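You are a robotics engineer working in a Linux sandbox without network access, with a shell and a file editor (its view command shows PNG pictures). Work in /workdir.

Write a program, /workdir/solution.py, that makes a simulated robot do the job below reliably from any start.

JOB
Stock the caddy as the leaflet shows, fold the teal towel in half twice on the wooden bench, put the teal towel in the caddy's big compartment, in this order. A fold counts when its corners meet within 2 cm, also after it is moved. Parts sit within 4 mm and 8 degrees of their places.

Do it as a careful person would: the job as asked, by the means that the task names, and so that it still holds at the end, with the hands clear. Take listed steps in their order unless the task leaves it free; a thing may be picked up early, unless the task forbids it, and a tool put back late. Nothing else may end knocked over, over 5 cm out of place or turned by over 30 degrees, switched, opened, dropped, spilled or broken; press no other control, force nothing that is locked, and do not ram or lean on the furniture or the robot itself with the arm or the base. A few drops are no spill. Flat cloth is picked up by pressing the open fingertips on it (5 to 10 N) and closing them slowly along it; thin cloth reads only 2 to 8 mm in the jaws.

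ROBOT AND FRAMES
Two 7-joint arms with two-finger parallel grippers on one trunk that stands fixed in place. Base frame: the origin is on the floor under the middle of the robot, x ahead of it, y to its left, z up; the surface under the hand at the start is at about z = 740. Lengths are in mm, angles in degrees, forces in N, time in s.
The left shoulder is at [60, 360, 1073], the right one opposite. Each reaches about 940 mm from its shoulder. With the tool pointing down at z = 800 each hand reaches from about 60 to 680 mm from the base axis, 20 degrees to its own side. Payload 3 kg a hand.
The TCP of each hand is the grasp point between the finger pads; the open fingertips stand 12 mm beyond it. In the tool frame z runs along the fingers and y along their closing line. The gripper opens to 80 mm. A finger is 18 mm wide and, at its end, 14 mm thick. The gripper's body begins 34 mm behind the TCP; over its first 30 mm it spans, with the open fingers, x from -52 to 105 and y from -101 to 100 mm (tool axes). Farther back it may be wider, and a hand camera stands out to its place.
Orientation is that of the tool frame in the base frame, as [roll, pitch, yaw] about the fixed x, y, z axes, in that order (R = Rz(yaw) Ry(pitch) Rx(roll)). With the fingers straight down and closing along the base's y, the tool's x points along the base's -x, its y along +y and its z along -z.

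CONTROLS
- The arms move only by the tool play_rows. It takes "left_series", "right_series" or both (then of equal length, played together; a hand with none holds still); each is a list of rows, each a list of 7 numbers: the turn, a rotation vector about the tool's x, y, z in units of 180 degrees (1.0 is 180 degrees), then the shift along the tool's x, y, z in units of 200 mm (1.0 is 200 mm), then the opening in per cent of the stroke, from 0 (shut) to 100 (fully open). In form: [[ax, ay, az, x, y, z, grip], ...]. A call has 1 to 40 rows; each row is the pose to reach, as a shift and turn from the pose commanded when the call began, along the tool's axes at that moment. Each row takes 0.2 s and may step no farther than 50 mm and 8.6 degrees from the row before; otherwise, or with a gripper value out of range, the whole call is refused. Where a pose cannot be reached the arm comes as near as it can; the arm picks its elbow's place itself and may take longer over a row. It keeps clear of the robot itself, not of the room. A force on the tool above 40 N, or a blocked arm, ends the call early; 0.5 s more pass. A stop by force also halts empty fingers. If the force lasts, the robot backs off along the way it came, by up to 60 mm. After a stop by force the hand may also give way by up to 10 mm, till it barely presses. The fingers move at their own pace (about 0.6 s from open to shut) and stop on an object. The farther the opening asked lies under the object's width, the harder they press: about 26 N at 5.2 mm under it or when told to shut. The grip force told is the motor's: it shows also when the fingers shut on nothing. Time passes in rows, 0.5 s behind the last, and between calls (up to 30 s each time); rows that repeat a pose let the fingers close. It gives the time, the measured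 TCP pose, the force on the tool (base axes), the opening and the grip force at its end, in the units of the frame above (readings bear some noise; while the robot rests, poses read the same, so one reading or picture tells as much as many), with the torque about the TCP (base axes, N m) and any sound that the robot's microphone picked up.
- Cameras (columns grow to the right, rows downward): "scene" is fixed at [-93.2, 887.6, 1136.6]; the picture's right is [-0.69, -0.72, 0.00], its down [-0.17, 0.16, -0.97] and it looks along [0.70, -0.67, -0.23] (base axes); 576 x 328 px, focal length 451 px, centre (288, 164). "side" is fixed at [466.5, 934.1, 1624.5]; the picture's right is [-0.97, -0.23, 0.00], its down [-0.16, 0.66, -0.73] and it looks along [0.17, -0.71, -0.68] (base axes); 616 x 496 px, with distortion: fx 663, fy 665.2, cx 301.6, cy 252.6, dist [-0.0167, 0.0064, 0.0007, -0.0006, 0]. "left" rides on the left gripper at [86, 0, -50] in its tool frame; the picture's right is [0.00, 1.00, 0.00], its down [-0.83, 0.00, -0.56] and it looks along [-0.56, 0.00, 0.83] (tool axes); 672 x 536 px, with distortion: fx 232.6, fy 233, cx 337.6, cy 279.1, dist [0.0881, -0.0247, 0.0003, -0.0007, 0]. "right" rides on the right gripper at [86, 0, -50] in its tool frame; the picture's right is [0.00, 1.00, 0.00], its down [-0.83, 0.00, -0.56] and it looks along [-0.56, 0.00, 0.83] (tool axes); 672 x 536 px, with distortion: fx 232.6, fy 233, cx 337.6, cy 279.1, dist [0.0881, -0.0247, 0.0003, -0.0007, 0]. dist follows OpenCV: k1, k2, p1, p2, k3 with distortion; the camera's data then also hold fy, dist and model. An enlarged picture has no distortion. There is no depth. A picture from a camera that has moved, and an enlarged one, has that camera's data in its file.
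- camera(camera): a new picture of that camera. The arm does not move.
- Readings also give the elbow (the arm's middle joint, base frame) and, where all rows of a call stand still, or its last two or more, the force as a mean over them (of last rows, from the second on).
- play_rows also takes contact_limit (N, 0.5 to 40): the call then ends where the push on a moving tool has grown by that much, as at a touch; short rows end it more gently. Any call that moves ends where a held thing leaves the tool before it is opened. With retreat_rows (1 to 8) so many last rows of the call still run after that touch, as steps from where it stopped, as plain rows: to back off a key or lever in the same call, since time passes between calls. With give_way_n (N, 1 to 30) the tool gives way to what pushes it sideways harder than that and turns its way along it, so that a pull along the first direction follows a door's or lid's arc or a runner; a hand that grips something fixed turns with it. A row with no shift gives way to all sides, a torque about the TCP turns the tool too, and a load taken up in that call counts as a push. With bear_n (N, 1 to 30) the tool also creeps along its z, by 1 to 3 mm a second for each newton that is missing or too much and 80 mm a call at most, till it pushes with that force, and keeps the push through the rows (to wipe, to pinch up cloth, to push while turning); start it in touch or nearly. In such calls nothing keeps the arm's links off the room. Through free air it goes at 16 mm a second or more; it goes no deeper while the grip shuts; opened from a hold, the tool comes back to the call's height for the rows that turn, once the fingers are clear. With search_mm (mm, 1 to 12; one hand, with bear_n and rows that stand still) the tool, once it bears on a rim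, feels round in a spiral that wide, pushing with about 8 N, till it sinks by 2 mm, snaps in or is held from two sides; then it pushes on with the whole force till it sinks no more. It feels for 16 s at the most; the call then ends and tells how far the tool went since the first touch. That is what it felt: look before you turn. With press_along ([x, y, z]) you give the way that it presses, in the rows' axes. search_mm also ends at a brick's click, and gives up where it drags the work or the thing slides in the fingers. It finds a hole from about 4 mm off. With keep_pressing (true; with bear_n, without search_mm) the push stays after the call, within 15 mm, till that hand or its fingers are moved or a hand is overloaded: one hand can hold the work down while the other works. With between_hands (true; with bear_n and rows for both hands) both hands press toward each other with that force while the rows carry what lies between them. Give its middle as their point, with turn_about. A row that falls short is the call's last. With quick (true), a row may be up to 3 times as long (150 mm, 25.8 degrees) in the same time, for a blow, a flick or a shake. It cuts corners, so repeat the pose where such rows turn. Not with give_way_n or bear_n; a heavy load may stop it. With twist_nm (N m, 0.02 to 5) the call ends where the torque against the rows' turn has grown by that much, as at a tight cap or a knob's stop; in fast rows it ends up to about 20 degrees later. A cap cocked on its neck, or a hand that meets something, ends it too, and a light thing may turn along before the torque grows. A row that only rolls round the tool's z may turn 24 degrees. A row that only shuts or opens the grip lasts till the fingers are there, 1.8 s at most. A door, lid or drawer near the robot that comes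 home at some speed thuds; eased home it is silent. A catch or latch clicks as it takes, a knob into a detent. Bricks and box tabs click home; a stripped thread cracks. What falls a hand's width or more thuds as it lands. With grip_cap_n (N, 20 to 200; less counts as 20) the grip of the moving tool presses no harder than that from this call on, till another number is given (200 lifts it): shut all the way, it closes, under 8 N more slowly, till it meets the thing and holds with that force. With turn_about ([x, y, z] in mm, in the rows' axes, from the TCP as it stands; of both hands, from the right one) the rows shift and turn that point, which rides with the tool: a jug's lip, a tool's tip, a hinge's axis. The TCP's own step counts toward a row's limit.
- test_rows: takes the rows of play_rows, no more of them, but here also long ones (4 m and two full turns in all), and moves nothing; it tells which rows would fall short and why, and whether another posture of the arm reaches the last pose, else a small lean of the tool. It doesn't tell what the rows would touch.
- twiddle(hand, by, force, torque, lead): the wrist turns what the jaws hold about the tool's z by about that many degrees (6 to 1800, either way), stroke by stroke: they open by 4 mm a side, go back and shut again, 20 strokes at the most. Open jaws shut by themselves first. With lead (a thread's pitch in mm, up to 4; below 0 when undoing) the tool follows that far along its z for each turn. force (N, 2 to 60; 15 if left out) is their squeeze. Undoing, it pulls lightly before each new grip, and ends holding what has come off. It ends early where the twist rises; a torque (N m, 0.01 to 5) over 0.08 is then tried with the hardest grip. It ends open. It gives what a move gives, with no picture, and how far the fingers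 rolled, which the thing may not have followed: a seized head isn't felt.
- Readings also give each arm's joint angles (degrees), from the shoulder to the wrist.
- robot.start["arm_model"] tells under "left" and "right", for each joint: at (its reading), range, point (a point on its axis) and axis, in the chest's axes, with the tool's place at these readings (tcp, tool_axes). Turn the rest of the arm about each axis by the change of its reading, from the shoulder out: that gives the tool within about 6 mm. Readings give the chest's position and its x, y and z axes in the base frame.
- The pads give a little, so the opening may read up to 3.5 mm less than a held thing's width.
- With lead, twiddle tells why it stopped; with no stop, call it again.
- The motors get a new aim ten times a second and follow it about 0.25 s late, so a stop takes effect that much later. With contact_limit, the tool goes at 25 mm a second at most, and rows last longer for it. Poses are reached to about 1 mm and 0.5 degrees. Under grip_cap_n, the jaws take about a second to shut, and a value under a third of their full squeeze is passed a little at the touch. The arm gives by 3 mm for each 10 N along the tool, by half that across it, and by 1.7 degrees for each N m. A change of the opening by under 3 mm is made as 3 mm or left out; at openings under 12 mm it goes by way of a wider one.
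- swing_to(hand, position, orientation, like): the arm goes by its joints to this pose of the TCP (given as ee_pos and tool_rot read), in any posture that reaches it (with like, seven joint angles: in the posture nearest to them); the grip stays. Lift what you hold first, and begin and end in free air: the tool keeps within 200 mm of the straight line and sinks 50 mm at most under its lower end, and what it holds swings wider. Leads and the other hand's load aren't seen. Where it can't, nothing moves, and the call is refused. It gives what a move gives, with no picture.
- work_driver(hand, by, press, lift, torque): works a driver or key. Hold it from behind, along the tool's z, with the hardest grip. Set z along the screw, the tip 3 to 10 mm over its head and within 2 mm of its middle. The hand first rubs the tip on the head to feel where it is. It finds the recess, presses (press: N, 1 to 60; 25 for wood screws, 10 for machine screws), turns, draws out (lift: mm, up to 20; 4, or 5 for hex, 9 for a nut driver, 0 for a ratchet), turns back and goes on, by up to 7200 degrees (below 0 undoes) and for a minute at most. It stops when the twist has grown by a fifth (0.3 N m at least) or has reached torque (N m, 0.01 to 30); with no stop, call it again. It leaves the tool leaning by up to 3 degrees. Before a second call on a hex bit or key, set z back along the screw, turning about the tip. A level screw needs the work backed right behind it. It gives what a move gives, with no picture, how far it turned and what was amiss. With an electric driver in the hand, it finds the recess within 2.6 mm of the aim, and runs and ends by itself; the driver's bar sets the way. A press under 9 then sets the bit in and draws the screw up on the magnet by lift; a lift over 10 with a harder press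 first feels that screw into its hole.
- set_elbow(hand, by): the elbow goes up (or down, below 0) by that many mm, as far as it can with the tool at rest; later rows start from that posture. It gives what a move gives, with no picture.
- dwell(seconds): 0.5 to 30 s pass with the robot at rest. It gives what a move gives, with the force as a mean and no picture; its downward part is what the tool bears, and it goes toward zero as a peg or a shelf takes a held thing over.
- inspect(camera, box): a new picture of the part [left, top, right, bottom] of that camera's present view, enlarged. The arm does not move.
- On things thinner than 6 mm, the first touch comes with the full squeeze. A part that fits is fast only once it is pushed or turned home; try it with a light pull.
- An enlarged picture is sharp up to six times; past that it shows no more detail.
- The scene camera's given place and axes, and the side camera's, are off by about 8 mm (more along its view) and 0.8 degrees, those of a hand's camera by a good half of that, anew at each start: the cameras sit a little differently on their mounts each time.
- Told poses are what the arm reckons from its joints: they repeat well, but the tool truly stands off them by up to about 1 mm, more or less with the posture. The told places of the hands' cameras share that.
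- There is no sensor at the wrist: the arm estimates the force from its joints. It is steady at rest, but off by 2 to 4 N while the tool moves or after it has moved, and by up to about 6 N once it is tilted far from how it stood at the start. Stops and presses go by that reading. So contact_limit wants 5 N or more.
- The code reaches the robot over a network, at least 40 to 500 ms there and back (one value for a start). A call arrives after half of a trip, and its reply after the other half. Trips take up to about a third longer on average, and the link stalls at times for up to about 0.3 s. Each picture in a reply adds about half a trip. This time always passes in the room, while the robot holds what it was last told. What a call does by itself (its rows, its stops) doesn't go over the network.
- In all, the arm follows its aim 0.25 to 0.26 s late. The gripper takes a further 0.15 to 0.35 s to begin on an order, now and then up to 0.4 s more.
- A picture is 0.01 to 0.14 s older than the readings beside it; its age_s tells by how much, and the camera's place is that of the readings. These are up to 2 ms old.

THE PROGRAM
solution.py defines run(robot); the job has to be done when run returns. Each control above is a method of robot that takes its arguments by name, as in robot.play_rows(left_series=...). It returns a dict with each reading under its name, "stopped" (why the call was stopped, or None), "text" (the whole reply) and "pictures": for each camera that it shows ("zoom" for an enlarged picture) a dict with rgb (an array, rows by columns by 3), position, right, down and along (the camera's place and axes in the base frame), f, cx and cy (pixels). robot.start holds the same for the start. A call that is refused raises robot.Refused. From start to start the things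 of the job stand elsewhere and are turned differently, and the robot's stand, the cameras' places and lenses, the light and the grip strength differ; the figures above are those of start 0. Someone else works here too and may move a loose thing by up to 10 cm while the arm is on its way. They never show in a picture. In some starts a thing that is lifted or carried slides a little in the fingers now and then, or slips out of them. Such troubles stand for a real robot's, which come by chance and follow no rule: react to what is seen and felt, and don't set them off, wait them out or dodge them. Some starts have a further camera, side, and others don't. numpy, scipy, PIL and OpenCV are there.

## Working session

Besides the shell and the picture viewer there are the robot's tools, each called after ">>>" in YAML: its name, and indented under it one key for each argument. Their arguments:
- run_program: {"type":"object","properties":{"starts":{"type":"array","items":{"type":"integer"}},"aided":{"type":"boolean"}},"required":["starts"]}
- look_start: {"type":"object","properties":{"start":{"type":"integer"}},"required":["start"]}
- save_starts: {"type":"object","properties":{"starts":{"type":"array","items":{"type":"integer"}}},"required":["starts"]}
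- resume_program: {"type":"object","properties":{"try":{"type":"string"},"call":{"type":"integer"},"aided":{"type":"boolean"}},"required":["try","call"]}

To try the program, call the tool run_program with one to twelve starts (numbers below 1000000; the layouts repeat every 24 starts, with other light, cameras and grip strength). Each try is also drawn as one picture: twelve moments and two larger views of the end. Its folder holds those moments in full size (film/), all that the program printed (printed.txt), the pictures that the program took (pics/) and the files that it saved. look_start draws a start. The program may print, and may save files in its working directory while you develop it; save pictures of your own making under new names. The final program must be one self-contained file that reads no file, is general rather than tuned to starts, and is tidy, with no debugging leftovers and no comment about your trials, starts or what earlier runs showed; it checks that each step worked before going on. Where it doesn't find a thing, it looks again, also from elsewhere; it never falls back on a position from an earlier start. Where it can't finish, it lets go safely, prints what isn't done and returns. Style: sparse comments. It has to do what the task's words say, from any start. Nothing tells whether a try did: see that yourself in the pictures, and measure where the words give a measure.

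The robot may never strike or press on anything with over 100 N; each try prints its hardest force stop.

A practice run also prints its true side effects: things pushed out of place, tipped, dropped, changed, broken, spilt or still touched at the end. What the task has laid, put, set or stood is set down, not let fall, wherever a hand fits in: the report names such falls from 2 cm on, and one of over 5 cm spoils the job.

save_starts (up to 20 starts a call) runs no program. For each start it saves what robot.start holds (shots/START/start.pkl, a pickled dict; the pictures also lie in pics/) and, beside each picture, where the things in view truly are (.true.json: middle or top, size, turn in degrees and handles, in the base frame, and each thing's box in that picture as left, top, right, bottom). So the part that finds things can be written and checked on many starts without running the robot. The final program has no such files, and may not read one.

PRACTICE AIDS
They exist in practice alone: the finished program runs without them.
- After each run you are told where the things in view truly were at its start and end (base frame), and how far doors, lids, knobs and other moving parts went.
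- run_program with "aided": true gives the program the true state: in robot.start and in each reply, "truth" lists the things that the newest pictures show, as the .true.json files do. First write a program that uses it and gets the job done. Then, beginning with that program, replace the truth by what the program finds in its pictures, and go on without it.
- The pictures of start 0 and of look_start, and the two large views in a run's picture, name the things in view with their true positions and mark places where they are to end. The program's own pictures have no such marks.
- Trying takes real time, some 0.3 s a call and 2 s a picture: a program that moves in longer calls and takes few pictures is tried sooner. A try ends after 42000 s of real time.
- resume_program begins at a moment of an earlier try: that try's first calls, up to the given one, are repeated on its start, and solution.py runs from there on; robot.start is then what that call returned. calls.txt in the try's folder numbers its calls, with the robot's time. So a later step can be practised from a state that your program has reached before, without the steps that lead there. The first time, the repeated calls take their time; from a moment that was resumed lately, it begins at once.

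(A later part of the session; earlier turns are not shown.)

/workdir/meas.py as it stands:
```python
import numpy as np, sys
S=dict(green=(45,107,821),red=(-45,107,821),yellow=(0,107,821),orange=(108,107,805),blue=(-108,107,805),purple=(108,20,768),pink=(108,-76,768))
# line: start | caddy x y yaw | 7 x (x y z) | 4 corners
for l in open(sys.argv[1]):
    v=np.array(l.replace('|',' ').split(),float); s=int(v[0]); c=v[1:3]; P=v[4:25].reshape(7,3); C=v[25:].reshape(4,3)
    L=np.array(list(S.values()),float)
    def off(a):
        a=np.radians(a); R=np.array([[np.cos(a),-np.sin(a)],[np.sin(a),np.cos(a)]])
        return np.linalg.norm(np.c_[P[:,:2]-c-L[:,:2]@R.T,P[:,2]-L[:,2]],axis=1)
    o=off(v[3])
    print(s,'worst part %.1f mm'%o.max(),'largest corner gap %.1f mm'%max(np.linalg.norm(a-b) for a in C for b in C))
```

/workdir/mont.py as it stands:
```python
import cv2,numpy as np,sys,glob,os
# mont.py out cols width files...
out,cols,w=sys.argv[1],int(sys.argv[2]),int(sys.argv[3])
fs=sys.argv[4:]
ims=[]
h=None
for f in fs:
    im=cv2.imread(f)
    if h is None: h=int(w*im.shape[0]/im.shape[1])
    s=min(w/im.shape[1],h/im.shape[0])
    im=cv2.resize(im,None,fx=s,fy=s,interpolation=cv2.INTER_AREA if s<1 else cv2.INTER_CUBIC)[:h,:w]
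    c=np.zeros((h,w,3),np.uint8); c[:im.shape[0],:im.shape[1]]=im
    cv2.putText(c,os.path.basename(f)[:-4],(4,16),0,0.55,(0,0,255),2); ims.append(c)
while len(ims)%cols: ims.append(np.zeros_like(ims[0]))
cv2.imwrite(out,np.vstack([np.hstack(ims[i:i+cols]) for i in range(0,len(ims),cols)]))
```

```bash
cd /workdir; cat > m102.txt <<E
1082|782 131 -92|888 82 821 891 172 821 889 126 821 885 18 805 894 236 805 798 23 768 703 27 768|675 230 749 686 234 749 693 235 745 689 228 745
1083|744 44 105|630 59 821 653 -28 821 642 16 821 614 120 805 670 -88 805 697 143 768 790 168 768|866 -12 745 868 -13 751 867 -22 749 861 -19 746
1084|726 17 84|625 72 821 615 -17 821 620 28 821 630 137 805 607 -79 805 717 128 768 812 117 768|819 -81 749 816 -88 748 814 -87 746 812 -80 745
1085|716 -22 -161|707 -137 821 792 -108 821 750 -122 821 649 -158 805 851 -87 805 619 -76 768 589 15 768|794 89 746 791 91 745 794 92 750 799 89 749
1086|701 140 -90|807 95 821 809 185 821 808 140 821 808 31 805 809 249 805 720 33 768 625 33 768|601 239 748 608 244 747 609 243 746 607 235 745
1087|712 40 27|704 156 821 624 115 821 664 136 821 761 185 805 569 87 805 799 107 768 844 20 768|690 94 750 698 97 747 704 94 747 701 90 745
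1088|712 71 -76|827 53 821 804 141 821 815 98 821 842 -8 805 789 203 805 759 -28 768 666 -53 768|759 61 745 762 56 749 760 52 748 756 57 746
1089|774 103 -109|861 26 821 890 110 821 874 68 821 840 -35 805 910 170 805 757 -7 768 667 27 768|716 228 746 710 224 745 709 228 749 712 230 748
1090|700 25 -14|769 119 821 682 141 821 725 128 821 829 103 805 621 155 805 810 19 768 788 -74 768|733 63 757 737 60 753 736 60 746 729 64 745
1091|736 -31 68|653 52 821 620 -32 821 636 10 821 678 109 805 596 -89 805 758 77 768 847 39 768|687 4 748 687 2 746 685 1 745 689 -1 750
1092|709 108 -177|669 0 821 759 4 821 714 1 821 607 -3 805 822 6 805 603 84 768 599 179 768|795 216 745 799 216 750 803 214 749 801 212 746
1093|703 123 -78|817 101 821 799 190 821 808 145 821 830 39 805 785 251 805 745 22 768 651 1 768|590 203 746 591 199 745 590 201 749 593 204 748
E
python3 meas.py m102.txt; cmp solution.py final_d.py && echo "solution == final_d"; for s in 1084 1085 1087; do echo == $s; ls runs/102_start$s | tr '\n' ' '; grep -i "stop\|left the\|limit" runs/102_start$s/calls.txt | cut -c1-160 | head -8; done; python3 mont.py m.png 3 640 runs/102_start1084/film.png runs/102_start1085/film.png runs/102_start1087/film.png
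```

```text
1082 worst part 1.5 mm largest corner gap 19.1 mm
1083 worst part 1.4 mm largest corner gap 10.8 mm
1084 worst part 1.7 mm largest corner gap 9.4 mm
1085 worst part 2.2 mm largest corner gap 9.2 mm
1086 worst part 1.4 mm largest corner gap 9.3 mm
1087 worst part 1.9 mm largest corner gap 14.3 mm
1088 worst part 1.8 mm largest corner gap 9.5 mm
1089 worst part 1.6 mm largest corner gap 7.6 mm
1090 worst part 1.8 mm largest corner gap 12.7 mm
1091 worst part 2.1 mm largest corner gap 6.7 mm
1092 worst part 2.0 mm largest corner gap 9.2 mm
1093 worst part 1.0 mm largest corner gap 6.2 mm
solution == final_d
== 1084
calls.txt film film.png pics printed.txt solution.py == 1085
calls.txt film film.png pics printed.txt solution.py == 1087
calls.txt film film.png pics printed.txt solution.py 
```

View /workdir/m.png

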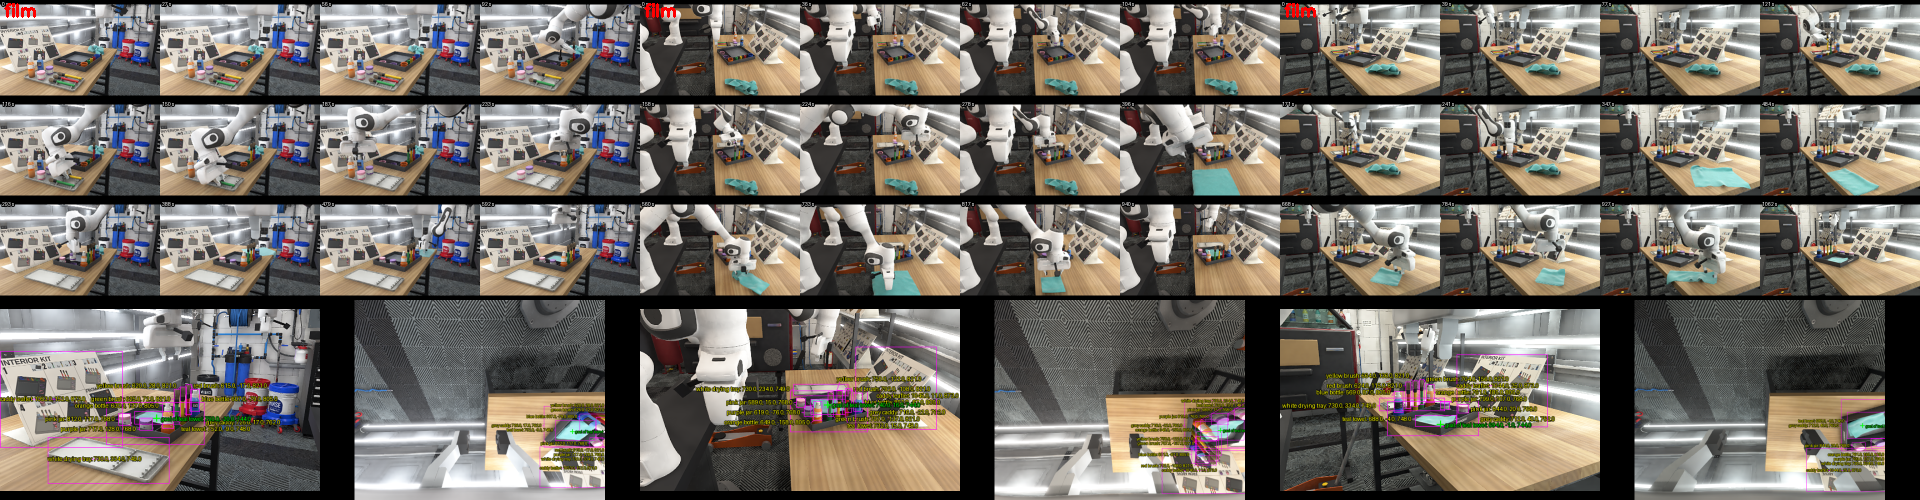

